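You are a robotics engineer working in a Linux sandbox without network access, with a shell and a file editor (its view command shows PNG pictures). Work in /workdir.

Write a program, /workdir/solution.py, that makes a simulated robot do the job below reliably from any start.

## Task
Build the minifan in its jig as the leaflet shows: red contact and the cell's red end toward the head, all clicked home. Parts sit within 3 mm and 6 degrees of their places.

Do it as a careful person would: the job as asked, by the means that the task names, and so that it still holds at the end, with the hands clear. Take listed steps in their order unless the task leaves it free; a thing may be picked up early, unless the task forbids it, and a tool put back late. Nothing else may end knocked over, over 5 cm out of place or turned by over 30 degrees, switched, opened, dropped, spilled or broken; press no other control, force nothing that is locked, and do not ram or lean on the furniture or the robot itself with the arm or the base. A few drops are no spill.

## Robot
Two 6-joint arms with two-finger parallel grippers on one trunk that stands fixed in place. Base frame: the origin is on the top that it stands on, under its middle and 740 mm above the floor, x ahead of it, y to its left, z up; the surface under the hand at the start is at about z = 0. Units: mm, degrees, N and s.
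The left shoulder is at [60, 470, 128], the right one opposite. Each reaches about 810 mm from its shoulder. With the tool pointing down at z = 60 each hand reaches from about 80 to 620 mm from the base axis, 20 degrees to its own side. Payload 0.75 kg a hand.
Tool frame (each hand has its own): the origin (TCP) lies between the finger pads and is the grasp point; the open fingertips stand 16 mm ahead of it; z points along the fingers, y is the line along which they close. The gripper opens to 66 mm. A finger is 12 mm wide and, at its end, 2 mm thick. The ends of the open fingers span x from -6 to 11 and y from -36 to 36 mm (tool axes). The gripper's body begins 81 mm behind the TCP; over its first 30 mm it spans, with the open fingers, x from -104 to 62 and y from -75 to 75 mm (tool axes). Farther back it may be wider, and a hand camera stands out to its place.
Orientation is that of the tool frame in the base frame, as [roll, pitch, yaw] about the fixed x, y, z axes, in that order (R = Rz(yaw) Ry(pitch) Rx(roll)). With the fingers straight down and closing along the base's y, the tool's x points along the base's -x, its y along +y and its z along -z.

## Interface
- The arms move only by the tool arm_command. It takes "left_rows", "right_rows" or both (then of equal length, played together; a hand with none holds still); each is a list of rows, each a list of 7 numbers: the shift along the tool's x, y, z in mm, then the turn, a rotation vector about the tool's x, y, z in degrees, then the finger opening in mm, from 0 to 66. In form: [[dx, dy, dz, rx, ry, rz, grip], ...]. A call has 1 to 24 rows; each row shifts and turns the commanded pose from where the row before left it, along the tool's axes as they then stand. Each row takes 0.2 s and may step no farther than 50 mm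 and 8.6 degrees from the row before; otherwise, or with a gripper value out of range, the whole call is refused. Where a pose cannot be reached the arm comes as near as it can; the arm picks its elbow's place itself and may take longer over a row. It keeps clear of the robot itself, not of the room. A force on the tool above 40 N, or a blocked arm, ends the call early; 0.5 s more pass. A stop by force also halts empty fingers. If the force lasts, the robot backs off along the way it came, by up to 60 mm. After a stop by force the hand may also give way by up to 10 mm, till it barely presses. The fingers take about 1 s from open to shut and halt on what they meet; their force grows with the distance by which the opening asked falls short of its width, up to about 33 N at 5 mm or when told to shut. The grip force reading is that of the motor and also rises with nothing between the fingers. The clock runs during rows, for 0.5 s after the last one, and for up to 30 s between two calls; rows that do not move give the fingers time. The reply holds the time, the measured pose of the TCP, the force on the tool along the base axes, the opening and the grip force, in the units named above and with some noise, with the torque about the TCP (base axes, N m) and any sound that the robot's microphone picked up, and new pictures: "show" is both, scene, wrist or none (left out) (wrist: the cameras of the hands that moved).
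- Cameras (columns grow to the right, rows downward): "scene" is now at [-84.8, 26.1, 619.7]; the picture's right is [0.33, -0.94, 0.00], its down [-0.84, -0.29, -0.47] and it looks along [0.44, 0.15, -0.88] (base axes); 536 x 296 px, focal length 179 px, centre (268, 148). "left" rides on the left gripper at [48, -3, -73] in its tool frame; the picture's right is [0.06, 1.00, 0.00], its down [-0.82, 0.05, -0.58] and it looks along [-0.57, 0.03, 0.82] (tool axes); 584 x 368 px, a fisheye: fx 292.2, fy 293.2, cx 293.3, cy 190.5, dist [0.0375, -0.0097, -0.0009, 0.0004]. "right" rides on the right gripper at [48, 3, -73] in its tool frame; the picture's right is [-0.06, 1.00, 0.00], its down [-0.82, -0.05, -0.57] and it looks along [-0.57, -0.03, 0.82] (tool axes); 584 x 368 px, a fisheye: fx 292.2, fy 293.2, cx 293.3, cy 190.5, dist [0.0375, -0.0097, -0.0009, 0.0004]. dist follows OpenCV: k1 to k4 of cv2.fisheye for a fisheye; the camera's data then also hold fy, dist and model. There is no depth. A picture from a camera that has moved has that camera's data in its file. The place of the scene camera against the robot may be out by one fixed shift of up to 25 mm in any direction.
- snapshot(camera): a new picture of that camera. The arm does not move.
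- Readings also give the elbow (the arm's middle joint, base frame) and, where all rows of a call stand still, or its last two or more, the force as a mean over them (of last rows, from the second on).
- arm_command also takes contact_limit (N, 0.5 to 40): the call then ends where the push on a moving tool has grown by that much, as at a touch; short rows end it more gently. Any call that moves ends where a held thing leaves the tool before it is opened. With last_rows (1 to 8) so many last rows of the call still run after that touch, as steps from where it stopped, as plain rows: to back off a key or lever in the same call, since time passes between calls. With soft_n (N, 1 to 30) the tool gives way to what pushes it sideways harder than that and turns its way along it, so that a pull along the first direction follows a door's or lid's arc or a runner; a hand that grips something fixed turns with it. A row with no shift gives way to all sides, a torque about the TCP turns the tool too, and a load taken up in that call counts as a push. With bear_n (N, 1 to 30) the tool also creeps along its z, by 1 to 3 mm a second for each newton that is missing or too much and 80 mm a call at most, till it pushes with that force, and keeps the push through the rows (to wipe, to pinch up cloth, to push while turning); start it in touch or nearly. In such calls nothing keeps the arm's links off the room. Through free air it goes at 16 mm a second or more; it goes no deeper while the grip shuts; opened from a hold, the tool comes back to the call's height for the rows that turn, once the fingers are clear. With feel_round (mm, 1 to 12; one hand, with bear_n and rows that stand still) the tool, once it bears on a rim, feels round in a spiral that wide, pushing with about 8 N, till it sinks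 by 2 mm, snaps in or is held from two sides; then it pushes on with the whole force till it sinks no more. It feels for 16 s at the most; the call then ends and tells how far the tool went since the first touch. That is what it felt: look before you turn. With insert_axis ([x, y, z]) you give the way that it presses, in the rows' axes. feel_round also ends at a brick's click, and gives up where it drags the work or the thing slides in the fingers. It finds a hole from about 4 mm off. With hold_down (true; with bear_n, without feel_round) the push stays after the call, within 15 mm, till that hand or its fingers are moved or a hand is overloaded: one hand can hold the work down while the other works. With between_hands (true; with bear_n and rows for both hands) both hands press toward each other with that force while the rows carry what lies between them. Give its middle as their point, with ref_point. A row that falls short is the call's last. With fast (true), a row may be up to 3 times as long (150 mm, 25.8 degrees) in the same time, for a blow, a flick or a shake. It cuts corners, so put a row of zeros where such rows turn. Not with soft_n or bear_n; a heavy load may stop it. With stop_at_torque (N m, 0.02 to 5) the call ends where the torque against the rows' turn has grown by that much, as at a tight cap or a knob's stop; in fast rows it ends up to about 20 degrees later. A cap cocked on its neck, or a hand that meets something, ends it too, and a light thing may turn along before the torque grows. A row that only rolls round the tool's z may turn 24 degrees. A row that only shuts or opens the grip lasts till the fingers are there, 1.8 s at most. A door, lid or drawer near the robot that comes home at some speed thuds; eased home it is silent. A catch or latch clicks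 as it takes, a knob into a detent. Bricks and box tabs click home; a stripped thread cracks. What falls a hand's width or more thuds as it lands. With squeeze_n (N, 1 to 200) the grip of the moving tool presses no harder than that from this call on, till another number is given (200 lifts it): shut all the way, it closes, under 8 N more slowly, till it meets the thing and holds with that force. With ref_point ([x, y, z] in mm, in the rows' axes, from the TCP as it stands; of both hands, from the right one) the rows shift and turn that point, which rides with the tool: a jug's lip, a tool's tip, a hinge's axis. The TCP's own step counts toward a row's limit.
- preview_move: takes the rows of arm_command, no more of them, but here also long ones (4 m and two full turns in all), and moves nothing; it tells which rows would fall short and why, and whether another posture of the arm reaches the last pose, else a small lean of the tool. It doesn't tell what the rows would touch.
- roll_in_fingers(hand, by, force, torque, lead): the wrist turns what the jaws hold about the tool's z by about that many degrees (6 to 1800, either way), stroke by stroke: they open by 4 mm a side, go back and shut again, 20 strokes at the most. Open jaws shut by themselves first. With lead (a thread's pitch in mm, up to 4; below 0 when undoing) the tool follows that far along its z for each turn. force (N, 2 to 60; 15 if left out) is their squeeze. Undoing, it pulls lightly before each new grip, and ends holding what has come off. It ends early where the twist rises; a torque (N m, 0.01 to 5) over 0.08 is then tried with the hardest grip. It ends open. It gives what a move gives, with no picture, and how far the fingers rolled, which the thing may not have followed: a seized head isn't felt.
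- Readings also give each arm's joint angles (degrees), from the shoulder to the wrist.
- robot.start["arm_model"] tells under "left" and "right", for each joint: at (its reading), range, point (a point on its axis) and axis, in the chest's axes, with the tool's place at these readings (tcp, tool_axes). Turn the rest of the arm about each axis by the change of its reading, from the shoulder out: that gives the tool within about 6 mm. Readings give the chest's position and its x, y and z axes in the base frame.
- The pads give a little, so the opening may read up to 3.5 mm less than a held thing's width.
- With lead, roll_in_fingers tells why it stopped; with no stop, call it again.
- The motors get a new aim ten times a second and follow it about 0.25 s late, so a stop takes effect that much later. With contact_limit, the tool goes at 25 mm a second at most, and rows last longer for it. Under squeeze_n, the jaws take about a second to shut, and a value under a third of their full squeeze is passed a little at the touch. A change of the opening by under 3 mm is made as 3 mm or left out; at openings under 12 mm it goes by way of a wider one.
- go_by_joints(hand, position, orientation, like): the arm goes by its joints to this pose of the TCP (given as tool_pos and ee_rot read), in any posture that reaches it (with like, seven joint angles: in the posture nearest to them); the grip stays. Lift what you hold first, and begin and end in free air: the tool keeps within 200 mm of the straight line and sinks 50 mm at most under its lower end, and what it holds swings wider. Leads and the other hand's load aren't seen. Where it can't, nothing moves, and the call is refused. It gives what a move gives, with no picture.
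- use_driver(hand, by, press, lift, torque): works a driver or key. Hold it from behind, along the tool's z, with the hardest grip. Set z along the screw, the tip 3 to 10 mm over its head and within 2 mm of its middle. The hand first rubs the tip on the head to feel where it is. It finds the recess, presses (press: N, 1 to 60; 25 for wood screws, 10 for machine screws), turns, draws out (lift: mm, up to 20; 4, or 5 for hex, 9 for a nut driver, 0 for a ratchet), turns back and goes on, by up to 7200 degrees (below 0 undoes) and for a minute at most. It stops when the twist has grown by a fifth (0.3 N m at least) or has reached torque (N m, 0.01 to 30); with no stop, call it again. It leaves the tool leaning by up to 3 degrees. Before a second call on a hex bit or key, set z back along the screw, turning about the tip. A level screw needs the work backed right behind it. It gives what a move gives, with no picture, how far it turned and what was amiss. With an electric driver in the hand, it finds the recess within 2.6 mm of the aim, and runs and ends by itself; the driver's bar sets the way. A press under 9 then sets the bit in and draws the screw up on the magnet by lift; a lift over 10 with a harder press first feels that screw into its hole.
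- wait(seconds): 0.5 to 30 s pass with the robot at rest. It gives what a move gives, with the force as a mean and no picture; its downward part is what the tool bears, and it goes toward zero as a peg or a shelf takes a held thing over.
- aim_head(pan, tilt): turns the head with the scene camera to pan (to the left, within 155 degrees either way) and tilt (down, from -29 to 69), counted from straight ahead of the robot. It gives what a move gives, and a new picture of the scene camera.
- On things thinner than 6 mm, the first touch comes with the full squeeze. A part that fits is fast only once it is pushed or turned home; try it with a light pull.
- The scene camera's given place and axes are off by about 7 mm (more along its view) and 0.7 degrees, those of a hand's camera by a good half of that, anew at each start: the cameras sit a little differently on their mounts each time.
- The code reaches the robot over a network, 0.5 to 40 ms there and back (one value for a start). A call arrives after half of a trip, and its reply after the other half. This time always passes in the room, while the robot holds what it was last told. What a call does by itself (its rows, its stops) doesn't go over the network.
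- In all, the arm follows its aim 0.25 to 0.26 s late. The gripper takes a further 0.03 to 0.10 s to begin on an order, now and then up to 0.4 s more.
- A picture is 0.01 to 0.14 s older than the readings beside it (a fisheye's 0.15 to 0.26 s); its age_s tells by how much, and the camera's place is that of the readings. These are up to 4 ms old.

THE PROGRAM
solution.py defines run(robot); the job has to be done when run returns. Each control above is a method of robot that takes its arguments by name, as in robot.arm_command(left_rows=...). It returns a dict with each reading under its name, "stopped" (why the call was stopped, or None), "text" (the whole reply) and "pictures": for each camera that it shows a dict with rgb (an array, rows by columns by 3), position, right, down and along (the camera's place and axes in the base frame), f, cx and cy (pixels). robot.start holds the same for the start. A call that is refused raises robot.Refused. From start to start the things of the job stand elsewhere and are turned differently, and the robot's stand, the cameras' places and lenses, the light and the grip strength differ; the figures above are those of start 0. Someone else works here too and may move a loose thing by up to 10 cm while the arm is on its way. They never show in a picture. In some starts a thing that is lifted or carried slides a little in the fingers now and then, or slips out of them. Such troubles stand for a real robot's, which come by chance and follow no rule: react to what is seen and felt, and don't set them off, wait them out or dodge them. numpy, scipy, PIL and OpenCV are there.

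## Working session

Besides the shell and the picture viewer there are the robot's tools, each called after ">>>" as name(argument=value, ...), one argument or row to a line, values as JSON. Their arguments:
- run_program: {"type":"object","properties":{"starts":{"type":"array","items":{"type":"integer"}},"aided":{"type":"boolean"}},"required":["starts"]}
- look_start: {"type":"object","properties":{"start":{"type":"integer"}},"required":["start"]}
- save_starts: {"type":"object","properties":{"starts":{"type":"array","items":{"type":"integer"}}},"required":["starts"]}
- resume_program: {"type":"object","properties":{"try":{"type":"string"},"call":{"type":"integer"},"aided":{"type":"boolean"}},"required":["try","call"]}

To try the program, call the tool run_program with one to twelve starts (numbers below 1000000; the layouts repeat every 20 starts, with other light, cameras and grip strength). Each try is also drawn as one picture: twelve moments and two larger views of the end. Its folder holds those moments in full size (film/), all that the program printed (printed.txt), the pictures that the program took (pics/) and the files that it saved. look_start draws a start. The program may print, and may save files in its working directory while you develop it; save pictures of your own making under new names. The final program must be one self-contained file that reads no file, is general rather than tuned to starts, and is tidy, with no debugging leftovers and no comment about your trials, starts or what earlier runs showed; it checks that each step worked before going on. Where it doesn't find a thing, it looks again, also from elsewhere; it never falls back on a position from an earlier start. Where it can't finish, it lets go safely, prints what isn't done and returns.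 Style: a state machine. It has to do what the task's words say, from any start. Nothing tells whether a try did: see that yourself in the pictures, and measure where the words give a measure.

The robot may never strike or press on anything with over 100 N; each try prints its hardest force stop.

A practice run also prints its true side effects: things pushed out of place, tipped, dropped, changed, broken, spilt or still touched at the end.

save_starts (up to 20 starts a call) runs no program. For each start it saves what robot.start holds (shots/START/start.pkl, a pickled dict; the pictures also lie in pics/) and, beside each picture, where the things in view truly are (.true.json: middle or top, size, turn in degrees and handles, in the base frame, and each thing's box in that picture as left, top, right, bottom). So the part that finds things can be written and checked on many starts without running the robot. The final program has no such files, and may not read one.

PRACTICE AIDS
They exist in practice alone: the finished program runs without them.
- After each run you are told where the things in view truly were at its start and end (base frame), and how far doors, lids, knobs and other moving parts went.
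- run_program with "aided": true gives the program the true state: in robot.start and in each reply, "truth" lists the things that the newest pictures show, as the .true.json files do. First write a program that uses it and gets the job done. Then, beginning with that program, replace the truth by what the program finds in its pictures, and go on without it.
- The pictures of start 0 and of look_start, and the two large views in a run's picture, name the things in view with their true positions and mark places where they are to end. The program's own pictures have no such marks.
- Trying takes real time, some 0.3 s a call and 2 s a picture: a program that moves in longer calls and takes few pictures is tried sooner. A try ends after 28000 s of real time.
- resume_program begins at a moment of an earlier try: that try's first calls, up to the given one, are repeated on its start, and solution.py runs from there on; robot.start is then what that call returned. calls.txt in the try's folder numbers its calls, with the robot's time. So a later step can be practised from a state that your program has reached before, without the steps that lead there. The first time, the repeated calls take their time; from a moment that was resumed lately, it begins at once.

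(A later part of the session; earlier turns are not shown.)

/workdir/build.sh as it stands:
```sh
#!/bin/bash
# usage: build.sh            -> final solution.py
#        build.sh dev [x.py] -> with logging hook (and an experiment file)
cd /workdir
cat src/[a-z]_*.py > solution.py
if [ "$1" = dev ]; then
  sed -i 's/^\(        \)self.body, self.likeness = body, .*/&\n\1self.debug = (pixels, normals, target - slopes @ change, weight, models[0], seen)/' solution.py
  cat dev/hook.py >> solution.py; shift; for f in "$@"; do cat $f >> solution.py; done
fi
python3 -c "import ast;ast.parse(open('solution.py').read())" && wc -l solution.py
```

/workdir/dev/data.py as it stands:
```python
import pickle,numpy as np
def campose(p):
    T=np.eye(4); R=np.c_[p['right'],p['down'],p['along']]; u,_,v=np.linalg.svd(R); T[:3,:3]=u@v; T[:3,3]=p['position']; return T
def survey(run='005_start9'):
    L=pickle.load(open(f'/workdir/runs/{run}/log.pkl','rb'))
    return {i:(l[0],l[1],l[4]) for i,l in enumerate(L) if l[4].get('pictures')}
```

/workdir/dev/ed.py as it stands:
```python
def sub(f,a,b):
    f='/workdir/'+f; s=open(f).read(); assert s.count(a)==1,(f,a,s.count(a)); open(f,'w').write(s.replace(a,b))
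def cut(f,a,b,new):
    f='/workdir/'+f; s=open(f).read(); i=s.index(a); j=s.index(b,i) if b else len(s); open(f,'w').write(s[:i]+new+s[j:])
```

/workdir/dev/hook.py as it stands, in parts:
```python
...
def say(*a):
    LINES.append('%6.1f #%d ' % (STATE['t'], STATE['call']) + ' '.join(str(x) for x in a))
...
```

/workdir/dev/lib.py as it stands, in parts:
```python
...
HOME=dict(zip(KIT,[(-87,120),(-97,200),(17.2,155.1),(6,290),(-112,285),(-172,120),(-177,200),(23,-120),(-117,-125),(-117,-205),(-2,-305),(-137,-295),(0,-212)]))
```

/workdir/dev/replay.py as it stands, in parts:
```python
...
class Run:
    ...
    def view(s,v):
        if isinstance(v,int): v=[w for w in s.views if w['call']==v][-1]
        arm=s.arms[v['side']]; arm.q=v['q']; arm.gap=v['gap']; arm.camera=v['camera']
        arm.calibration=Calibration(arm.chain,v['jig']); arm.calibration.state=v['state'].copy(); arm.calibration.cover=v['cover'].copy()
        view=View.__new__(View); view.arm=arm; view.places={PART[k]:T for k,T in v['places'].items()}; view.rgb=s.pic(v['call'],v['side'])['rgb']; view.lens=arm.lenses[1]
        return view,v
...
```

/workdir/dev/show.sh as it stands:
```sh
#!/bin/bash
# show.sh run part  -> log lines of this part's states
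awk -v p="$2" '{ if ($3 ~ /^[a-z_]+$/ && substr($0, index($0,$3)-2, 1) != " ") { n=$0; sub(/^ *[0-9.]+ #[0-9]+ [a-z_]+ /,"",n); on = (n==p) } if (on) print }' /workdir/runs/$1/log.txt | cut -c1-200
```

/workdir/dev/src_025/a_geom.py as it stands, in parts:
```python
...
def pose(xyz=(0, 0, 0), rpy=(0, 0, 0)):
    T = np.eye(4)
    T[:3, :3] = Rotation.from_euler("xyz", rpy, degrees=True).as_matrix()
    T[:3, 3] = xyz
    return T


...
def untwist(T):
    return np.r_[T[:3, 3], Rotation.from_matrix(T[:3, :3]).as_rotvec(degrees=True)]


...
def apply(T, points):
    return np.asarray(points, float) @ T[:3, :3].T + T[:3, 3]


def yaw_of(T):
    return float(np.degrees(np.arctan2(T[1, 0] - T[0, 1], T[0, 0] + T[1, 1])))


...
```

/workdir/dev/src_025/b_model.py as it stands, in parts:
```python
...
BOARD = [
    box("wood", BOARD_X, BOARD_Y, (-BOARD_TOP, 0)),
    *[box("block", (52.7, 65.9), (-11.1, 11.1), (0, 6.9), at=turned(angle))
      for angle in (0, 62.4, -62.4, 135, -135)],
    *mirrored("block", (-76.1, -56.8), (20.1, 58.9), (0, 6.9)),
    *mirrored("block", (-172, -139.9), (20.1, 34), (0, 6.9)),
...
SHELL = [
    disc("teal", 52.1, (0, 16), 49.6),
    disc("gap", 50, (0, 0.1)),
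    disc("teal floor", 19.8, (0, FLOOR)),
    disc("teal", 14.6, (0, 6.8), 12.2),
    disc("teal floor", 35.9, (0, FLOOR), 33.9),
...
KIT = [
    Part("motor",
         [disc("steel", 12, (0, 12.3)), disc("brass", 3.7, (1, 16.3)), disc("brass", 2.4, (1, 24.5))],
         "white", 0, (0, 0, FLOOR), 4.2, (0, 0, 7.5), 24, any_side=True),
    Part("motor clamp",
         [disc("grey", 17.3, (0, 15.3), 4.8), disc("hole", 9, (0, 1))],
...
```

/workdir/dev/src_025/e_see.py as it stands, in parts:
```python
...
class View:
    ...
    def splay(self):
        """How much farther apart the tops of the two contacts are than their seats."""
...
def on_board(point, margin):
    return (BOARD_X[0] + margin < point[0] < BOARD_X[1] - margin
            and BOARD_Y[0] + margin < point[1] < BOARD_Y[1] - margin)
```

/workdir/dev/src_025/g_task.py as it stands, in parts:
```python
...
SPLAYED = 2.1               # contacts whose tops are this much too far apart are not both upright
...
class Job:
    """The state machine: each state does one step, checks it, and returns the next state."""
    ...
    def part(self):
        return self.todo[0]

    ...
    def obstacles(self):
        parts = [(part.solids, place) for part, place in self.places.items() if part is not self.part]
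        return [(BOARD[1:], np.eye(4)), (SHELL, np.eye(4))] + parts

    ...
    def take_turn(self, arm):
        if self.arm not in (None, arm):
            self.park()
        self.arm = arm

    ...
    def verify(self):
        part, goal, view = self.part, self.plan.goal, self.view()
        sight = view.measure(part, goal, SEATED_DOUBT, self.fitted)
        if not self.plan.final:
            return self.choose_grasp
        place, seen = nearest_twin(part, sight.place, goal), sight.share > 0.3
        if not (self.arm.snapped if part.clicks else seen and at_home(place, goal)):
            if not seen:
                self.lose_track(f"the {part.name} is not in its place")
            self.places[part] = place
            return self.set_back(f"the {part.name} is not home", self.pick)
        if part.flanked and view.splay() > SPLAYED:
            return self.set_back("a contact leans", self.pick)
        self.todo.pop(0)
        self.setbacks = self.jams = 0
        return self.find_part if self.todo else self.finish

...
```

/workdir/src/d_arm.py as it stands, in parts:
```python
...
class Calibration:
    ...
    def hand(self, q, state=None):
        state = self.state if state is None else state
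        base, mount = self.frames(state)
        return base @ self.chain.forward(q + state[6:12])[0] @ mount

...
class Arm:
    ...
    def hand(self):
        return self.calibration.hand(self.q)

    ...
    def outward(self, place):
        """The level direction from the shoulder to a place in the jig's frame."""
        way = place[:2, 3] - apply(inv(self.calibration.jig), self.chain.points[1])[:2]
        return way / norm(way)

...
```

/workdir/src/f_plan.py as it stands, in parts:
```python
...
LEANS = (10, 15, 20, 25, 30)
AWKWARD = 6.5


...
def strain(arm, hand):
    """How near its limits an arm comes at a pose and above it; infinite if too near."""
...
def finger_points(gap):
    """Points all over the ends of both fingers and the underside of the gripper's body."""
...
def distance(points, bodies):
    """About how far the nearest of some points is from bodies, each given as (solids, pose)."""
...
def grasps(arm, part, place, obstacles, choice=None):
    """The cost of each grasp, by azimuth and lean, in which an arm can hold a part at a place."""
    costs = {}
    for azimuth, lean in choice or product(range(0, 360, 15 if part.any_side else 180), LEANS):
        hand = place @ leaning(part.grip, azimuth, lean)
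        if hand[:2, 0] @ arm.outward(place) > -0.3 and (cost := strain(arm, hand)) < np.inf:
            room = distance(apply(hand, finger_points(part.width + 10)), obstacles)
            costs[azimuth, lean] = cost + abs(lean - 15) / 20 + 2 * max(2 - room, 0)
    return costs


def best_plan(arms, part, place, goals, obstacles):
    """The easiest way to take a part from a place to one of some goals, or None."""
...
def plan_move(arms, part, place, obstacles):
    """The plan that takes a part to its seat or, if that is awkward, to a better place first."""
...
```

```bash
cd /workdir; dev/show.sh 026_start138 cell | cut -c1-190 | head -24; for s in 132 135 139; do dev/show.sh 026_start$s cell | cut -c1-190 | head -9; grep -n "'cell'" runs/026_start$s/log.txt | cut -c1-220 | head -3; done
```

```text
 502.0 #413 find_part cell
 503.0 #414    move right [-159.46   -1.29   60.  ] miss [ 0.23  0.11  0.88 -0.15  0.09 -0.15] q [  75.   48.   42.  -21.   84. -105.]
 508.1 #415    move right [-133.25 -200.    174.  ] miss [ 0.47  0.01 -4.54 -0.59  0.13 -0.37] q [54. 14. 75. -1. 91. 52.]
 508.8 #416    see jig 0.89/855 dhand [-0.2  -0.2  -0.16  0.08 -0.05  0.02]
 508.8 #416    search {}
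 510.2 #417    move right [ -53.25 -200.    174.  ] miss [ 0.47  1.01 -0.99 -0.24 -0.28  0.37] q [46. 26. 56. -1. 97. 45.]
 510.9 #418    see jig 0.84/1153 dhand [-0.31  0.49  0.16 -0.07  0.08 -0.21]
 510.9 #418    search {'cell': ([-14.6, -305.1], 180)}
 510.9 #418 choose_grasp cell
 510.9 #418 STOPPED the cell seems to be out of reach
 510.9 #418 recover cell
 516.5 #419 find_part cell
 517.6 #420    move right [-122.99 -199.32  174.  ] miss [ 1.81 -2.31 -0.51 -0.2   0.15 -0.36] q [53. 15. 73. -1. 91. 51.]
 518.4 #421    see jig 0.89/917 dhand [ 0.03 -0.17  0.04  0.02 -0.1   0.05]
 518.4 #421    search {'strap eye': ([-137.4, -294.8], -1), 'battery lid': ([-0.2, -212.5], 0)}
 520.3 #422    move right [ -52.99 -199.32  174.  ] miss [ 0.68  2.18 -2.05 -0.1  -0.25 -0.05] q [46. 26. 56. -1. 98. 45.]
 521.0 #423    see jig 0.84/1166 dhand [-0.24  0.26 -0.07 -0.02  0.04 -0.07]
 521.0 #423    search {}
 522.5 #424    move right [-121.25 -188.    174.  ] miss [ 1.7  -0.12 -0.66 -0.06 -0.31 -0.09] q [54. 18. 69. -1. 93. 52.]
 523.2 #425    see jig 0.89/963 dhand [ 0.06 -0.09  0.11  0.03 -0.11  0.07]
 523.2 #425    search {}
 524.6 #426    move right [ -41.25 -188.    174.  ] miss [-0.14  2.61  1.68 -0.09 -0.12  0.  ] q [ 46.  30.  50.  -1. 100.  45.]
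 525.3 #427    see jig 0.84/1263 dhand [-0.37  0.31  0.01 -0.02  0.16 -0.13]
 525.3 #427    search {'cell': ([-3.7, -305.1], 0)}
 520.2 #424 find_part cell
 521.1 #425    move right [-159.54    0.95   60.  ] miss [-0.23  0.51 -0.97  0.08  0.04  0.21] q [  73.   48.   42.  -17.   86. -105.]
 526.5 #426    move right [-133.25 -200.    174.  ] miss [ 2.39 -0.28 -2.77 -1.    0.41 -0.42] q [52. 13. 75.  3. 93. 52.]
 527.2 #427    see jig 0.90/932 dhand [-0.37 -0.09 -0.05  0.08  0.02 -0.01]
 527.2 #427    search {}
 528.7 #428    move right [ -53.25 -200.    174.  ] miss [-1.6   0.7   1.77  0.02 -0.26  0.31] q [ 44.  27.  55.   3. 100.  45.]
 529.5 #429    see jig 0.84/1240 dhand [-0.35  0.29 -0.07 -0.1   0.06 -0.14]
 529.5 #429    search {'cell': ([-14.3, -305.2], 180)}
 529.5 #429 choose_grasp cell
485: 529.5 #429    search {'cell': ([-14.3, -305.2], 180)}
490: 541.6 #432    search {'cell': ([-2.7, -305.3], 0)}
495: 549.0 #434    search {'cell': ([-2.5, -305.2], 0)}
 448.5 #374 find_part cell
 449.5 #375    move right [-158.17    0.61   60.  ] miss [-0.68  0.42 -0.73 -0.04  0.15 -0.  ] q [  74.   50.   38.  -20.   88. -107.]
 454.7 #376    move right [-133.25 -200.    174.  ] miss [ 1.64  0.16 -5.69 -0.64  0.29 -0.29] q [53. 14. 74.  0. 93. 50.]
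 455.4 #377    see jig 0.90/921 dhand [-0.17  0.12  0.11  0.01 -0.05 -0.1 ]
 455.4 #377    search {}
 456.9 #378    move right [ -53.25 -200.    174.  ] miss [ 0.16  1.08  1.2  -0.21 -0.24  0.25] q [45. 27. 56.  0. 99. 43.]
 457.6 #379    see jig 0.86/1241 dhand [-0.15  0.61 -0.15 -0.1   0.08 -0.13]
 457.6 #379    search {'cell': ([-13.4, -305.5], -180)}
 457.6 #379 choose_grasp cell
490: 457.6 #379    search {'cell': ([-13.4, -305.5], -180)}
495: 469.2 #382    search {'cell': ([-1.7, -305.4], 0)}
500: 475.6 #384    search {'cell': ([-1.6, -305.4], 0)}
 493.6 #419 find_part cell
 494.6 #420    move right [-159.45   -1.07   60.  ] miss [ 0.73  0.73  1.91  0.11 -0.18 -0.22] q [ 75.  51.  37. -22.  89. -99.]
 499.7 #421    move right [-133.25 -200.    174.  ] miss [-0.25 -0.97 -5.35 -0.35  0.1  -0.44] q [54. 15. 73. -2. 93. 59.]
 500.4 #422    see jig 0.89/833 dhand [-0.83 -1.    0.13 -0.1   0.03  0.04]
 500.4 #422    search {}
 501.9 #423    move right [ -53.25 -200.    174.  ] miss [-0.85  2.11 -1.47 -0.25 -0.12  0.38] q [ 46.  27.  55.  -2. 100.  52.]
 502.6 #424    see jig 0.84/1143 dhand [-0.62 -0.2  -0.12 -0.1   0.1  -0.15]
 502.6 #424    search {'cell': ([-14.4, -305.3], 180)}
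 502.6 #424 choose_grasp cell
507: 502.6 #424    search {'cell': ([-14.4, -305.3], 180)}
512: 514.7 #427    search {'cell': ([-2.8, -305.3], 0)}
517: 521.5 #429    search {'cell': ([-2.5, -305.3], 0)}
```

```bash
cd /workdir; cat dev/replay.py; cat dev/t14.py
```

```text
from lib import *
import json,os
class Run:
    def __init__(s,run):
        s.dir=f'/workdir/runs/{run}'; s.log,s.views,s.start=pickle.load(open(s.dir+'/log.pkl','rb'))
        files=sorted(int(os.path.basename(f).split('_')[0]) for f in glob.glob(s.dir+'/pics/*t.png')); files=[f for f in files if f]
        s.num=dict(zip([i+1 for i,l in enumerate(s.log) if l[1].get('show')],files)); s.num[0]=0
        s.start['pictures']={k:s.pic(0,k) for k in ('left','right')}
        s.arms={k:Arm(Still(s.start),k) for k in ('left','right')}
    def pic(s,call,side):
        f=f'{s.dir}/pics/{s.num[call]:03d}_{side}'; p=json.load(open(f+'.json')); p['rgb']=cv2.imread(f+'.png')[:,:,::-1].copy(); return p
    def view(s,v):
        if isinstance(v,int): v=[w for w in s.views if w['call']==v][-1]
        arm=s.arms[v['side']]; arm.q=v['q']; arm.gap=v['gap']; arm.camera=v['camera']
        arm.calibration=Calibration(arm.chain,v['jig']); arm.calibration.state=v['state'].copy(); arm.calibration.cover=v['cover'].copy()
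        view=View.__new__(View); view.arm=arm; view.places={PART[k]:T for k,T in v['places'].items()}; view.rgb=s.pic(v['call'],v['side'])['rgb']; view.lens=arm.lenses[1]
        return view,v
    def truth(s,call):
        return {t['name']:t for t in s.log[call-1][2].get('truth',[])}
# reach of moved parts
from replay import *
run=sys.argv[1]; R=Run(run); rng=np.random.default_rng(0)
for side in ('left','right'):
    R.view([v for v in R.views if v['side']==side][-1])
arms=list(R.arms.values())
for k,p in enumerate(KIT):
    if 'contact' in p.name: continue
    places={q:(pose(q.seat) if j<k else pose((*HOME[q],0))) for j,q in enumerate(KIT) if q is not p}
    obs=[(BOARD[1:],np.eye(4)),(SHELL,np.eye(4))]+[(q.solids,T) for q,T in places.items()]
    n=0; bad=[]; relay=0; costs=[]
    for _ in range(400):
        a=rng.uniform(0,2*np.pi); T=pose((*(np.array(HOME[p])+rng.uniform(50,100)*np.array([np.cos(a),np.sin(a)])),0),(0,0,rng.normal(0,6)))
        pts=apply(T,p.outline)
        if not all(on_board(x,0) for x in pts) or distance(pts,obs)<3: continue
        plan=plan_move(arms,p,T,obs); n+=1
        if plan is None: bad.append(T[:2,3].round().astype(int).tolist())
        else: relay+=not plan.final; costs.append(plan.cost)
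        if n==24: break
    print(run,p.name.ljust(14),n,'relay',relay,'max cost %.1f'%max(costs),'none',bad,flush=True)
```

```bash
cd /workdir/dev; export OMP_NUM_THREADS=1 OPENBLAS_NUM_THREADS=1; cat lib.py; cat > t17.py <<'E'
# any yaw of a part at its home: is there a plan chain to the seat?
from replay import *
import time
run=sys.argv[1]; R=Run(run)
for side in ('left','right'):
    R.view([v for v in R.views if v['side']==side][-1])
arms=list(R.arms.values())
for k,p in enumerate(KIT):
    if p.any_side or 'contact' in p.name: continue
    places={q:(pose(q.seat) if j<k else pose((*HOME[q],0))) for j,q in enumerate(KIT) if q is not p}
    obs=[(BOARD[1:],np.eye(4)),(SHELL,np.eye(4))]+[(q.solids,T) for q,T in places.items()]
    out=[]
    for yaw in range(0,int(p.period),30):
        T=pose((*HOME[p],0),(0,0,yaw)); chain=''; t=time.time()
        for n in range(4):
            plan=plan_move(arms,p,T,obs)
            if plan is None: chain+='X'; break
            chain+=plan.arm.side[0]
            if plan.final: chain+='%.0f'%plan.cost; break
            T=plan.goal
        out.append('%d:%s'%(yaw,chain))
    print(run,p.name.ljust(14),' '.join(out),flush=True)
E
(timeout 500 python3 t17.py 026_start138 > /tmp/a.txt 2>&1 & timeout 500 python3 t17.py 026_start166 > /tmp/b.txt 2>&1; wait); cat /tmp/a.txt /tmp/b.txt
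```

```text
import sys,time; sys.path.insert(0,'/workdir/dev')
import glob
import os,re
SRC=os.environ.get("SRC","/workdir/src")
for f in sorted(glob.glob(SRC+"/[a-f]_*.py")): exec(compile(re.sub(r"(        self.body, self.likeness = body, .*)",r"\1; self.debug=(pixels,normals,target-slopes@change,weight,seen,seen); self.drawing=drawing",open(f).read()),f,"exec"))
from data import *; from sheet import sheet
np.set_printoptions(linewidth=200,suppress=True,precision=2)
def lenses(p): return {k:Lens(p,k) for k in (1,2)}
def overlay(fit,zoom=2,crop=None,gamma=1):
    rgb=(255*(fit.rgb/255.)**gamma).astype(np.uint8)
    im=cv2.resize(rgb[:,:,::-1],None,fx=zoom,fy=zoom,interpolation=cv2.INTER_CUBIC)
    px,n,res,w,model,seen=fit.debug; k=fit.rgb.shape[1]/model.shape[1]
    for p,l in zip(px,fit.likeness):
        q=np.rint((p+.5)*k*zoom-.5).astype(int); cv2.circle(im,tuple(map(int,q)),1 if zoom>2 else 0,(0,255,0) if l>0.6 else (0,0,255),-1)
    if crop: x0,y0,x1,y1=[int(c*zoom) for c in crop]; im=im[y0:y1,x0:x1]
    return im.copy()
def ortho(rgb,lens,T,xs,ys,z,res):
    X,Y=np.meshgrid(np.arange(xs[0],xs[1],1/res),np.arange(ys[1],ys[0],-1/res))
    px=lens.project(apply(T,np.dstack([X,Y,0*X+z]))).astype(np.float32)
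    return cv2.remap(rgb[:,:,::-1],px[...,0],px[...,1],cv2.INTER_CUBIC)
def grid(im,xs,ys,res,step=10):
    im=im.copy()
    for x in np.arange(np.ceil(xs[0]/step)*step,xs[1],step):
        u=int(round((x-xs[0])*res)); cv2.line(im,(u,0),(u,8),(255,255,255),1); cv2.putText(im,'%d'%x,(u+2,18),0,0.36,(255,255,255),1)
        for y in np.arange(np.ceil(ys[0]/step)*step,ys[1],step): cv2.circle(im,(u,int(round((ys[1]-y)*res))),1,(0,255,255),-1)
    for y in np.arange(np.ceil(ys[0]/step)*step,ys[1],step):
        cv2.putText(im,'%d'%y,(1,int((ys[1]-y)*res)+4),0,0.36,(255,255,255),1)
    return im

FITS=[]
_fi=Fit.__init__
def _init(self,*a,**k): _fi(self,*a,**k); FITS.append(self); del FITS[:-30]
Fit.__init__=_init
class Still:
    def __init__(s,start): s.start=start; s.reply=start
    def arm_command(s,**k): return s.reply
PART={p.name:p for p in KIT}
HOME=dict(zip(KIT,[(-87,120),(-97,200),(17.2,155.1),(6,290),(-112,285),(-172,120),(-177,200),(23,-120),(-117,-125),(-117,-205),(-2,-305),(-137,-295),(0,-212)]))
026_start138 circuit board  0:l1 30:l1 60:ll1 90:ll1 120:ll1 150:ll1 180:ll1 210:l2 240:l2 270:l2 300:l4 330:l1
026_start138 switch cover   0:rl1 30:rl1 60:rl1 90:rl1 120:rl1 150:l4
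026_start138 cell           0:rl1 30:X 60:rl1 90:rl1 120:rl1 150:X 180:X 210:X 240:X 270:X 300:rl1 330:rl1
026_start138 strap eye      0:r5 30:r5 60:r5 90:r5 120:r6 150:r6 180:X 210:rl5 240:rl5 270:rl5 300:r5 330:r5
026_start138 battery lid    0:r5 30:r6 60:r5 90:r6 120:r6 150:r5
026_start166 circuit board  0:l1 30:l1 60:r5 90:r5 120:r15 150:ll1 180:lr3 210:l2 240:l2 270:l2 300:rl1 330:l1
026_start166 switch cover   0:r2 30:r3 60:r4 90:r3 120:r4 150:r3
026_start166 cell           0:r2 30:X 60:r3 90:r2 120:r3 150:rr1 180:rr1 210:X 240:rr1 270:rr1 300:r3 330:r2
026_start166 strap eye      0:r1 30:r4 60:r3 90:r2 120:r3 150:r3 180:rr1 210:rr1 240:rr1 270:rr1 300:r6 330:r2
026_start166 battery lid    0:r1 30:r4 60:r2 90:r2 120:r1 150:r1
```

```bash
cd /workdir/dev; export OMP_NUM_THREADS=1 OPENBLAS_NUM_THREADS=1; cat moved.py; python3 moved.py 0 2>&1 | tail -50
```

```text
# moved.py RUNPREFIX... : parts that jumped while not held
import sys,glob,pickle,numpy as np
for pre in sys.argv[1:]:
  for f in sorted(glob.glob(f'/workdir/runs/{pre}*/log.pkl')):
    log=pickle.load(open(f,'rb'))[0]; last={}; Y=None; done=set()
    for i,l in enumerate(log):
        for t in l[2].get('truth',[]) if l[1].get('show') else []:
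            if t['name']=='minifan jig board': Y=t['centre'][1]
            c=np.array(t['centre']); n=t['name']
            if n in last and n not in done and np.linalg.norm(c-last[n])>4:
                done.add(n)
                if c[2]<last[n][2]+3 and Y: print(f.split('/')[-2],i+1,n,(last[n]-(447,Y,0))[:2],'->',(c-(447,Y,0))[:2],'dz',c[2]-last[n][2],'dist %.0f'%np.linalg.norm(c-last[n]),'yaw',t.get('yaw',0)+90,'tilt',t.get('tilt'))
            last[n]=c
Traceback (most recent call last):
  File "/workdir/dev/moved.py", line 7, in <module>
    for t in l[2].get('truth',[]) if l[1].get('show') else []:
                                     ~^^^
IndexError: string index out of range
```

```bash
cd /workdir/dev; export OMP_NUM_THREADS=1 OPENBLAS_NUM_THREADS=1; python3 moved.py 013 014 015 018 019 021 026 2>&1 | tail -50
```

```text
019_start114 9 folded yellow t-shirt [-132. -547.] -> [-122. -543.] dz -21.0 dist 24 yaw -1.0 tilt 0
019_start115 121 folded yellow t-shirt [-132. -547.] -> [-122. -543.] dz -21.0 dist 24 yaw -1.0 tilt 0
019_start116 9 folded yellow t-shirt [-132. -547.] -> [-122. -543.] dz -21.0 dist 24 yaw -1.0 tilt 0
019_start117 9 folded yellow t-shirt [-132. -547.] -> [-122. -543.] dz -21.0 dist 24 yaw -1.0 tilt 0
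019_start117 40 motor clamp [-97. 200.] -> [-102.  121.] dz 0.0 dist 79 yaw -12.0 tilt 0
019_start118 9 folded yellow t-shirt [-132. -547.] -> [-122. -543.] dz -21.0 dist 24 yaw -1.0 tilt 0
019_start118 158 fan grille [  6. 290.] -> [ -7. 237.] dz 0.0 dist 55 yaw 0.0 tilt 0
019_start119 6 folded yellow t-shirt [-132. -547.] -> [-122. -543.] dz -21.0 dist 24 yaw -1.0 tilt 0
019_start119 15 small motor [-87. 120.] -> [-139.  169.] dz 0.0 dist 71 yaw -3.0 tilt 0
019_start122 133 folded yellow t-shirt [-132. -547.] -> [-122. -543.] dz -21.0 dist 24 yaw -1.0 tilt 0
019_start124 133 folded yellow t-shirt [-132. -547.] -> [-122. -543.] dz -21.0 dist 24 yaw -1.0 tilt 0
019_start126 117 folded yellow t-shirt [-132. -547.] -> [-122. -543.] dz -21.0 dist 24 yaw -1.0 tilt 0
019_start126 242 push button [-177.  200.] -> [-166.  263.] dz 0.0 dist 64 yaw -1.0 tilt 0
019_start142 14 small motor [-87. 120.] -> [-153.   52.] dz 0.0 dist 95 yaw 5.0 tilt 0
019_start142 144 folded yellow t-shirt [-132. -547.] -> [-122. -543.] dz -21.0 dist 24 yaw -1.0 tilt 0
021_start120 117 fan grille [  6. 290.] -> [-28. 225.] dz 0.0 dist 73 yaw -1.0 tilt 0
021_start120 117 folded yellow t-shirt [-132. -547.] -> [-122. -543.] dz -21.0 dist 24 yaw -1.0 tilt 0
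021_start121 122 folded yellow t-shirt [-132. -547.] -> [-122. -543.] dz -21.0 dist 24 yaw -1.0 tilt 0
021_start121 282 switch cover [  23. -120.] -> [-52. -98.] dz 0.0 dist 78 yaw -1.0 tilt 0
021_start123 9 folded yellow t-shirt [-132. -547.] -> [-122. -543.] dz -21.0 dist 24 yaw -1.0 tilt 0
021_start125 133 folded yellow t-shirt [-132. -547.] -> [-122. -543.] dz -21.0 dist 24 yaw -1.0 tilt 0
021_start127 124 folded yellow t-shirt [-132. -547.] -> [-122. -543.] dz -21.0 dist 24 yaw -1.0 tilt 0
021_start127 259 push button [-177.  200.] -> [-128.  219.] dz 0.0 dist 53 yaw 0.0 tilt 0
021_start128 9 folded yellow t-shirt [-132. -547.] -> [-122. -543.] dz -21.0 dist 24 yaw -1.0 tilt 0
021_start129 9 folded yellow t-shirt [-132. -547.] -> [-122. -543.] dz -21.0 dist 24 yaw -1.0 tilt 0
021_start130 9 folded yellow t-shirt [-132. -547.] -> [-122. -543.] dz -21.0 dist 24 yaw -1.0 tilt 0
021_start144 135 folded yellow t-shirt [-132. -547.] -> [-122. -543.] dz -21.0 dist 24 yaw -1.0 tilt 0
021_start144 242 push button [-177.  200.] -> [-130.  120.] dz 0.0 dist 93 yaw 0.0 tilt 0
021_start146 52 motor clamp [-97. 200.] -> [-110.  122.] dz 0.0 dist 79 yaw 7.0 tilt 0
021_start146 134 folded yellow t-shirt [-132. -547.] -> [-122. -543.] dz -21.0 dist 24 yaw -1.0 tilt 0
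021_start162 6 folded yellow t-shirt [-132. -547.] -> [-122. -543.] dz -21.0 dist 24 yaw -1.0 tilt 0
021_start162 115 fan grille [  6. 290.] -> [-25. 223.] dz 0.0 dist 74 yaw 0.0 tilt 0
021_start164 118 folded yellow t-shirt [-132. -547.] -> [-122. -543.] dz -21.0 dist 24 yaw -1.0 tilt 0
026_start131 113 folded yellow t-shirt [-132. -547.] -> [-122. -543.] dz -21.0 dist 24 yaw -1.0 tilt 0
026_start131 116 fan grille [  6. 290.] -> [-19. 229.] dz 0.0 dist 66 yaw 0.0 tilt 0
026_start132 124 folded yellow t-shirt [-132. -547.] -> [-122. -543.] dz -21.0 dist 24 yaw -1.0 tilt 0
026_start133 6 folded yellow t-shirt [-132. -547.] -> [-122. -543.] dz -21.0 dist 24 yaw -1.0 tilt 0
026_start134 10 folded yellow t-shirt [-132. -547.] -> [-122. -543.] dz -21.0 dist 24 yaw -1.0 tilt 0
026_start134 13 small motor [-87. 120.] -> [-40.  97.] dz 0.0 dist 52 yaw 11.0 tilt 0
026_start135 10 folded yellow t-shirt [-132. -547.] -> [-122. -543.] dz -21.0 dist 24 yaw -1.0 tilt 0
026_start136 9 folded yellow t-shirt [-132. -547.] -> [-122. -543.] dz -21.0 dist 24 yaw -1.0 tilt 0
026_start137 10 folded yellow t-shirt [-132. -547.] -> [-122. -543.] dz -21.0 dist 24 yaw -1.0 tilt 0
026_start137 46 fan rotor [ 16. 153.] -> [-63. 124.] dz 0.0 dist 84 yaw 2.0 tilt 0
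026_start138 9 folded yellow t-shirt [-132. -547.] -> [-122. -543.] dz -21.0 dist 24 yaw -1.0 tilt 0
026_start139 7 folded yellow t-shirt [-132. -547.] -> [-122. -543.] dz -21.0 dist 24 yaw -1.0 tilt 0
026_start166 132 folded yellow t-shirt [-132. -547.] -> [-122. -543.] dz -21.0 dist 24 yaw -1.0 tilt 0
026_start182 47 fan rotor [ 16. 153.] -> [-25. 187.] dz 0.0 dist 53 yaw 3.0 tilt 0
026_start182 148 folded yellow t-shirt [-132. -547.] -> [-122. -543.] dz -21.0 dist 24 yaw -1.0 tilt 0
026_start184 119 folded yellow t-shirt [-132. -547.] -> [-122. -543.] dz -21.0 dist 24 yaw -1.0 tilt 0
026_start184 243 push button [-177.  200.] -> [-108.  202.] dz 0.0 dist 69 yaw -6.0 tilt 0
```

```bash
cd /workdir; grep -c "does not go in" runs/01[579]_*/printed.txt runs/02[16]_*/printed.txt | grep -v ":0" | wc -l; cat runs/01[579]_*/printed.txt runs/02[16]_*/printed.txt | grep Setback | sort | uniq -c | sort -rn; dev/show.sh 026_start133 "black contact" | grep -v slid | cut -c1-230 | sed -n '/carry/,$p' | head -60
```

```text
32
     17 Setback: the circuit board does not go in.
     12 Setback: the strap eye is not between the fingers.
     11 Setback: the battery lid does not go in.
      8 Setback: the strap eye is not where it was.
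      7 Setback: the red contact does not go in.
      6 Setback: the cell lies otherwise than it seemed.
      5 Setback: the motor clamp is not between the fingers.
      5 Setback: the black contact does not go in.
      4 Setback: the strap eye does not go in.
      4 Setback: the cell seems to be out of reach.
      4 Setback: the button is not between the fingers.
      3 Setback: the grille is not between the fingers.
      3 Setback: the black contact is not where it was.
      2 Setback: the rotor is not where it was.
      2 Setback: the motor is not between the fingers.
      2 Setback: the circuit board seems to be out of reach.
      2 Setback: a contact leans.
      1 Setback: the switch cover is not between the fingers.
      1 Setback: the switch cover does not go in.
      1 Setback: the strap eye seems to be out of reach.
      1 Setback: the strap eye lies otherwise than it seemed.
      1 Setback: the motor lies otherwise than it seemed.
      1 Setback: the motor is not where it was.
      1 Setback: the grille lies otherwise than it seemed.
      1 Setback: the cell is not between the fingers.
      1 Setback: the button does not go in.
      1 Setback: stopped in row 3 (right hand): the held thing left the tool; the commanded pose is now the measured one.
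 479.8 #414 carry black contact
 480.7 #415    move right [-116.38 -206.77   71.  ] miss [-0.01 -0.37  2.27  0.04 -0.14  0.12] q [  59.   12.  101.  -15.   59. -112.]
 482.9 #416    move right [-158.    0.   71.] miss [2.66 2.43 2.23 0.67 0.16 0.23] q [  74.   50.   35.  -15.   88. -105.]
 483.8 #417    move right [-158.     0.    34.3] miss [ 3.07  0.08  5.59  0.58  0.03 -0.28] q [  74.   51.   42.  -15.   81. -103.]
 483.8 #417 align black contact
 484.5 #418    see jig 0.80/662 dhand [ 0.51  0.28 -0.7  -0.11  0.02  0.08] black contact 0.94/83 d [ 0.1   0.04 -0.01  0.01  0.03  0.18] at [-161.81   -0.12   17.41   -0.69    0.02    0.43] TRUE [-16
 485.5 #419    settle True 1 [ 2.36  0.12 -1.01  0.69 -0.02 -0.43] -> [-0.77  0.51 -0.7   0.4   0.09 -0.21]
 486.3 #420    see jig 0.81/676 dhand [ 0.05  0.15 -0.05 -0.11  0.01 -0.02] black contact 0.86/72 d [-0.08  0.03 -0.01  0.    0.03  0.09] at [-158.72   -0.35   17.15   -0.5    -0.05    0.28] TRUE [-15
 495.0 #431    settle True 11 [-0.73  0.35 -4.75  0.5   0.05 -0.28] -> [ 0.17 -0.36  1.67  0.81 -0.24  0.14]
 495.0 #431 lower black contact
 495.7 #432       bear 3.0 0 0.0 off [ 0.61  3.18  8.64 -0.13  0.12  0.05] F [2.3 8.1 0.1]
 496.4 #433       bear 3.0 2 0.0 off [ 0.52  1.38  5.61 -0.69  0.44 -0.21] F [-1.7 -7.1  0.1]
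 497.1 #434       bear 3.0 0 0.0 off [ 0.9   2.06  5.61 -0.69  0.44 -0.31] F [-2.7 -9.3 -0.1]
 497.9 #435       bear 3.0 2 0.0 off [ 1.12  3.25  5.7  -0.5   0.23 -0.26] F [-0.5  2.6  5.8]
 498.6 #436       bear 3.0 4 0.0 off [ 1.01  2.81  5.71 -0.6   0.24 -0.19] F [-1.4 -6.4  4. ]
 499.3 #437       bear 3.0 6 0.0 off [ 0.91  2.71  5.61 -0.6   0.24 -0.19] F [-0.5 -1.2  7.7]
 500.0 #438       bear 3.0 8 0.0 off [ 0.93  2.56  5.5  -0.5   0.23 -0.16] F [-1.1 -1.1  8.1]
 500.0 #438 back_out black contact
 501.1 #439    move right [-158.03   -0.07   28.32] miss [-1.73 -2.37 -0.64 -0.27 -0.01 -0.26] q [  73.   51.   42.  -15.   80. -103.]
 501.1 #439 align black contact
 501.9 #440    see jig 0.85/729 dhand [-0.09  0.03  0.04 -0.09  0.03 -0.09] black contact 0.91/82 d [ 0.09  0.09 -0.01 -0.01  0.03 -0.03] at [-156.69    2.51   18.55    0.37   -0.04    0.1 ] TRUE [-15
 508.2 #448    settle True 8 [-2.76 -2.51 -2.15 -0.37  0.04 -0.1 ] -> [ 0.77 -0.13 -2.23 -0.21  0.06 -0.16]
 508.9 #449    see jig 0.78/640 dhand [ 0.11 -0.04 -0.33 -0.09  0.04  0.05] black contact 0.93/88 d [-0.06  0.08 -0.01 -0.01  0.02  0.02] at [-160.18    0.15   18.1     0.11    0.01    0.23] TRUE [-16
 514.4 #456    settle True 7 [ 0.73 -0.15 -5.7  -0.11 -0.01 -0.23] -> [-0.37  0.4   1.39  0.02 -0.18  0.13]
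 514.4 #456 lower black contact
 515.1 #457       bear 3.0 0 0.0 off [-0.41  1.73  7.52  0.33 -0.36 -0.22] F [0.8 2.  1.4]
 515.8 #458       bear 3.0 0 0.0 off [-1.61  1.07  5.63  0.07 -0.13  0.4 ] F [-0.4 -2.   3.1]
 516.5 #459       bear 3.0 0 0.0 off [-0.74  2.7   5.2   0.45 -0.26  0.11] F [0.1 5.4 7.9]
 517.3 #460       bear 3.0 0 0.0 off [-0.67  2.05  5.34  0.16 -0.25 -0.08] F [-2.6 -7.2  2.6]
 518.0 #461       bear 3.0 2 0.0 off [-0.84  1.56  5.56 -0.03 -0.14 -0.13] F [-2.2 -7.8  3.9]
 518.7 #462       bear 3.0 4 0.0 off [-0.85  1.66  5.46 -0.03 -0.14 -0.13] F [0.8 0.7 8.7]
 519.4 #463       bear 3.0 6 0.0 off [-0.75  1.66  5.46 -0.03 -0.14 -0.13] F [-2.  -8.2  8.4]
 520.2 #464       bear 3.0 8 0.0 off [-0.75  1.76  5.46 -0.03 -0.14 -0.13] F [-1.5 -5.4 10.7]
 520.2 #464 back_out black contact
 521.1 #465    move right [-158.85   -0.24   28.33] miss [ 0.39 -0.32  4.37  0.48 -0.09  0.26] q [  74.   51.   43.  -15.   80. -102.]
 521.1 #465 align black contact
 521.8 #466    see jig 0.81/662 dhand [-0.24  0.02 -0.01 -0.04 -0.   -0.01] black contact 0.91/87 d [-0.03  0.06 -0.01 -0.    0.02  0.05] at [-160.86    0.25   13.4    -0.52    0.12   -0.22] TRUE [-16
 522.9 #467    settle True 1 [ 0.61 -0.25  3.    0.52 -0.12  0.22] -> [ 0.65 -0.71  1.51  0.43 -0.01  0.19]
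 523.6 #468    see jig 0.79/652 dhand [ 0.14  0.05 -0.08 -0.02 -0.   -0.01] black contact 0.91/89 d [-0.    0.11 -0.   -0.    0.03  0.11] at [-160.76    0.87   16.09   -0.26    0.03   -0.04] TRUE [-16
 525.4 #470    settle True 2 [ 0.51 -0.87 -3.69  0.26 -0.03  0.04] -> [ 0.42 -0.21  1.28  0.33 -0.13 -0.13]
 525.4 #470 lower black contact
 526.1 #471       bear 3.0 0 0.0 off [-1.4   0.43  6.93 -0.24  0.11 -0.04] F [-0.3  0.3  0.8]
 526.9 #472       bear 3.0 0 0.0 off [-0.99  0.95  6.22 -0.14  0.11 -0.11] F [0.2 1.9 1.3]
 527.6 #473       bear 3.0 0 0.0 off [-0.99  0.85  5.92 -0.14  0.11 -0.11] F [0.7 2.7 2.3]
 528.3 #474       bear 3.0 2 0.0 off [-0.56 -0.58  0.28 -0.32  0.1  -0.17] F [0.7 4.3 0.7]
 528.3 #474 press black contact
 529.0 #475       bear 0.5 2 0.0 off [-0.39 -0.25 -1.22 -0.23 -0.01 -0.15] F [1.3 3.6 4.9]
 529.8 #476       bear 0.5 4 0.0 off [-0.13  0.19 -1.23 -0.14 -0.11 -0.12] F [0.5 3.7 7.5]
 530.5 #477       bear 0.5 6 0.0 off [-0.06  0.25 -1.23 -0.05 -0.22  0.01] F [ 1.2  7.  11.7]
 531.2 #478 release black contact
 533.4 #480    move right [-157.69   -0.01   36.12] miss [ 0.06  1.38  2.73  0.34 -0.16 -0.11] q [  74.   50.   43.  -16.   81. -103.]
 533.4 #480 verify black contact
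 534.2 #481    see jig 0.87/853 dhand [-0.15  0.7  -0.17 -0.1  -0.01 -0.17] black contact 1.00/81 d [ 0.23 -0.23  0.05  0.15  1.03 -0.64] at [-159.42   -0.2     2.66    0.15    1.03   -0.64] TRUE [-15
```

```bash
cd /workdir; ls dev/exp*; for r in runs/016_*; do echo $r; sort $r/printed.txt | uniq -c | sort -rn | head -20; done; for f in dev/exp[1-3].py; do echo "== $f"; head -30 $f; done; for f in runs/01[579]_*/printed.txt runs/02[16]_*/printed.txt; do grep "does not go in" $f | sort | uniq -c | awk -v f=$f '$1>=2{print f,$0}'; done
```

```text
dev/exp1.py
dev/exp2.py
dev/exp3.py
dev/exp4.py
dev/exp5.py
dev/exp6.py
dev/exp_ramp.py
dev/exp_ramp2.py
runs/016_start20
      2 Setback: the circuit board seems to be out of reach.
      1 The minifan is built.
runs/016_start22
      1 The minifan is built.
      1 Setback: the battery lid does not go in.
runs/016_start25
      1 The minifan is built.
      1 Setback: the black contact is not where it was.
== dev/exp1.py
def insert(self):
    part, arm = self.part, self.arm
    seat = self.plan.goal @ inv(self.held); piv = self.held[:3, 3]
    def rep(tag):
        say('     ', tag, 'off', difference(arm.hand @ self.held, self.plan.goal), 'F', arm.force, 'gap', arm.gap)
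    w = 3 / np.array([.4, .4, 1, 1, 1, 1])
    def height(): return (arm.hand @ self.held)[2, 3] - part.seat[2]
    rep('start'); s0 = arm.snaps
    h = part.mouth
    while h > -1.5:
        arm.nudge(raised(seat, h), piv, w); rep('h %.1f' % h)
        if height() > h + 3: break
        h -= 1.5
    self.look_at_held()
    for push in (2, 4, 6, 9, 12, 16, 20, 25, 30, 34):
        arm.nudge(raised(seat, height() - 0.5), piv, w, push); rep('push %.1f' % push)
        if arm.snaps > s0 or (part.name == 'motor' and push > 6): break
    self.look_at_held()
    arm.nudge(arm.hand, piv, w, 0); rep('relax')
    return self.release
Job.insert = insert
def set_back(self, reason):
    self.arm.open(min(self.arm.gap + 10, 66)); self.held = None
    self.arm.move(raised(self.arm.hand, 40), 60)
    self.todo.pop(0)
    return self.find_part if self.todo else self.finish
Job.set_back = set_back
== dev/exp2.py
def press(self):
    clicks = self.part.clicks and self.plan.final
    for push in range(3, 37, 3) if clicks else range(3, 25 if self.plan.final else 7, 3):
        if not self.arm.snapped:
            self.bear(0.5, push)
    self.arm.ease()
    if clicks and not self.arm.snapped:
        raise Stopped(f"the {self.part.name} does not click")
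    return self.release
Job.press = press
== dev/exp3.py
# force the fallbacks: every part is put down once and regripped; click parts are pressed from the top
DONE=set()
_lower=Job.lower
def lower(self):
    if self.plan.final and self.part not in DONE:
        DONE.add(self.part); self.jams=3
        return self.back_out
    return _lower(self)
Job.lower=lower
def press(self):
    self.push_home(0.5,(2,))
    return self.release
Job.press=press
runs/015_start30/printed.txt       3 Setback: the battery lid does not go in.
runs/017_start105/printed.txt       2 Setback: the battery lid does not go in.
runs/017_start108/printed.txt       3 Setback: the red contact does not go in.
runs/017_start110/printed.txt       2 Setback: the circuit board does not go in.
runs/019_start119/printed.txt       2 Setback: the circuit board does not go in.
runs/026_start133/printed.txt       2 Setback: the black contact does not go in.
runs/026_start138/printed.txt       2 Setback: the red contact does not go in.
```

```bash
cd /workdir/dev; export OMP_NUM_THREADS=1 OPENBLAS_NUM_THREADS=1; cat > t18.py <<'E'
# reach of moved non-round parts, yaw up to 15
from replay import *
run=sys.argv[1]; R=Run(run); rng=np.random.default_rng(0)
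for side in ('left','right'):
    R.view([v for v in R.views if v['side']==side][-1])
arms=list(R.arms.values()); print(arms[0].chain.limits.T)
for k,p in enumerate(KIT):
    if p.any_side or 'contact' in p.name: continue
    places={q:(pose(q.seat) if j<k else pose((*HOME[q],0))) for j,q in enumerate(KIT) if q is not p}
    obs=[(BOARD[1:],np.eye(4)),(SHELL,np.eye(4))]+[(q.solids,T) for q,T in places.items()]
    n=0; bad=[]; relay=0; costs=[]
    for _ in range(2000):
        a=rng.uniform(0,2*np.pi); T=pose((*(np.array(HOME[p])+rng.uniform(50,100)*np.array([np.cos(a),np.sin(a)])),0),(0,0,rng.uniform(-15,15)))
        pts=apply(T,p.outline)
        if not all(on_board(x,0) for x in pts) or distance(pts,obs)<3: continue
        plan=plan_move(arms,p,T,obs); n+=1
        if plan is None: bad.append((*T[:2,3].round().astype(int).tolist(),round(yaw_of(T))))
        else: relay+=not plan.final; costs.append(plan.cost)
        if n==60: break
    print(run,p.name.ljust(14),n,'relay',relay,'max cost %.1f'%max(costs),'none',bad,flush=True)
E
(timeout 560 python3 t18.py 026_start138 > /tmp/a.txt 2>&1 & timeout 560 python3 t18.py 026_start166 > /tmp/b.txt 2>&1; wait); cat /tmp/a.txt /tmp/b.txt
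```

```text
[[-175. -104.    2. -175. -105. -175.]
 [ 175.   70.  178.  175.  126.  175.]]
026_start138 circuit board  60 relay 0 max cost 1.0 none []
026_start138 switch cover   60 relay 32 max cost 13.8 none []
026_start138 cell           60 relay 12 max cost 18.6 none []
026_start138 strap eye      60 relay 0 max cost 8.3 none []
026_start138 battery lid    60 relay 0 max cost 5.2 none []
[[-175. -104.    2. -175. -105. -175.]
 [ 175.   70.  178.  175.  126.  175.]]
026_start166 circuit board  60 relay 0 max cost 1.1 none []
026_start166 switch cover   60 relay 0 max cost 15.2 none []
026_start166 cell           60 relay 0 max cost 19.1 none []
026_start166 strap eye      60 relay 0 max cost 6.3 none []
026_start166 battery lid    60 relay 0 max cost 1.3 none []
```

```bash
cd /workdir/dev; export OMP_NUM_THREADS=1 OPENBLAS_NUM_THREADS=1; cp -r ../src src_026; python3 - <<'E'
from ed import sub
sub('src/f_plan.py','''AWKWARD = 6.5
''','''AWKWARD = 6.5             # the cost from which a part is better put down and taken anew
LAST_RESORT = 20          # the cost of a hand that leans away from its shoulder
''')
sub('src/f_plan.py','''        if hand[:2, 0] @ arm.outward(place) > -0.3 and (cost := strain(arm, hand)) < np.inf:
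            room = distance(apply(hand, finger_points(part.width + 10)), obstacles)
            costs[azimuth, lean] = cost + abs(lean - 15) / 20 + 2 * max(2 - room, 0)
''','''        away = hand[:2, 0] @ arm.outward(place) < -0.3
        if not (away and part.any_side) and (cost := strain(arm, hand)) < np.inf:
            room = distance(apply(hand, finger_points(part.width + 10)), obstacles)
            cost += abs(lean - 15) / 20 + 2 * max(2 - room, 0)
            costs[azimuth, lean] = cost + LAST_RESORT * away
''')
E
(timeout 560 python3 t17.py 026_start138 > /tmp/a.txt 2>&1 & timeout 560 python3 t17.py 026_start166 > /tmp/b.txt 2>&1; wait); cat /tmp/a.txt /tmp/b.txt
```

```text
026_start138 circuit board  0:l1 30:l1 60:ll1 90:ll1 120:ll1 150:ll1 180:ll1 210:l2 240:l2 270:l2 300:l4 330:l1
026_start138 switch cover   0:rl1 30:rl1 60:rl1 90:rl1 120:rl1 150:l4
026_start138 cell           0:rl1 30:rl1 60:rl1 90:rl1 120:rl1 150:rl1 180:rl1 210:rl1 240:rl1 270:rl1 300:rl1 330:rl1
026_start138 strap eye      0:r5 30:r5 60:r5 90:r5 120:r6 150:r6 180:r26 210:rl5 240:rl5 270:rl5 300:r5 330:r5
026_start138 battery lid    0:r5 30:r6 60:r5 90:r6 120:r6 150:r5
026_start166 circuit board  0:l1 30:l1 60:r5 90:r5 120:r15 150:ll1 180:lr3 210:l2 240:l2 270:l2 300:rl1 330:l1
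026_start166 switch cover   0:r2 30:r3 60:r4 90:r3 120:r4 150:r3
026_start166 cell           0:r2 30:rr1 60:r3 90:r2 120:r3 150:rr1 180:rr1 210:r23 240:rr1 270:rr1 300:r3 330:r2
026_start166 strap eye      0:r1 30:r4 60:r3 90:r2 120:r3 150:r3 180:rr1 210:rr1 240:rr1 270:rr1 300:r6 330:r2
026_start166 battery lid    0:r1 30:r4 60:r2 90:r2 120:r1 150:r1
```

```bash
cd /workdir/dev; python3 - <<'E'
from ed import sub
sub('src/g_task.py','''        if part.flanked and view.splay() > SPLAYED:''','''        if part.flanked and view.splay() > SPLAYED + 0.1 * self.setbacks:''')
E
cat > exp7.py <<'E'
# put every non-round part down at an awkward yaw first, forget it, and go on
DONE={}
_cg=Job.choose_grasp
def choose_grasp(self):
    part=self.part
    if part.any_side or 'contact' in part.name or DONE.get(part)==2: return _cg(self)
    if DONE.get(part)==1:
        DONE[part]=2; self.places.pop(part); return self.find_part
    if not hasattr(self,'rng'): self.rng=np.random.default_rng(int(abs(self.arms[0].robot.start['left_tool_pos'][0]*10)+abs(self.arms[0].robot.start['right_tool_pos'][1]*1000)))
    rng=self.rng; obs=self.obstacles(); place=self.places[part]; best=None; n=0
    for _ in range(300):
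        yaw=rng.choice([30,40,210,220,180]) if part.name in ('cell','strap eye') else rng.uniform(40,320)
        spot=pose((*(place[:2,3]+rng.uniform(-70,70,2)),0),(0,0,yaw)); pts=apply(spot,part.outline)
        if not all(on_board(x,8) for x in pts) or distance(pts,obs)<12: continue
        plan=best_plan(self.arms,part,place,[spot],obs)
        if plan is None: continue
        nxt=plan_move(self.arms,part,spot,obs); n+=1
        if nxt and (best is None or min(nxt.cost,25)>best[0]): best=(min(nxt.cost,25),plan)
        if n>=4: break
    if best is None: DONE[part]=2; return _cg(self)
    self.plan=best[1]; say('EXP',part.name,'to',untwist(self.plan.goal),'cost',self.plan.cost,'next',best[0]); self.take_turn(self.plan.arm)
    return self.approach
Job.choose_grasp=choose_grasp
_rl=Job.release
def release(self):
    if not self.plan.final and not self.part.any_side and self.part not in DONE and 'contact' not in self.part.name: DONE[self.part]=1
    return _rl(self)
Job.release=release
E
cd ..; ./build.sh dev dev/exp7.py
```

```text
1690 solution.py
```

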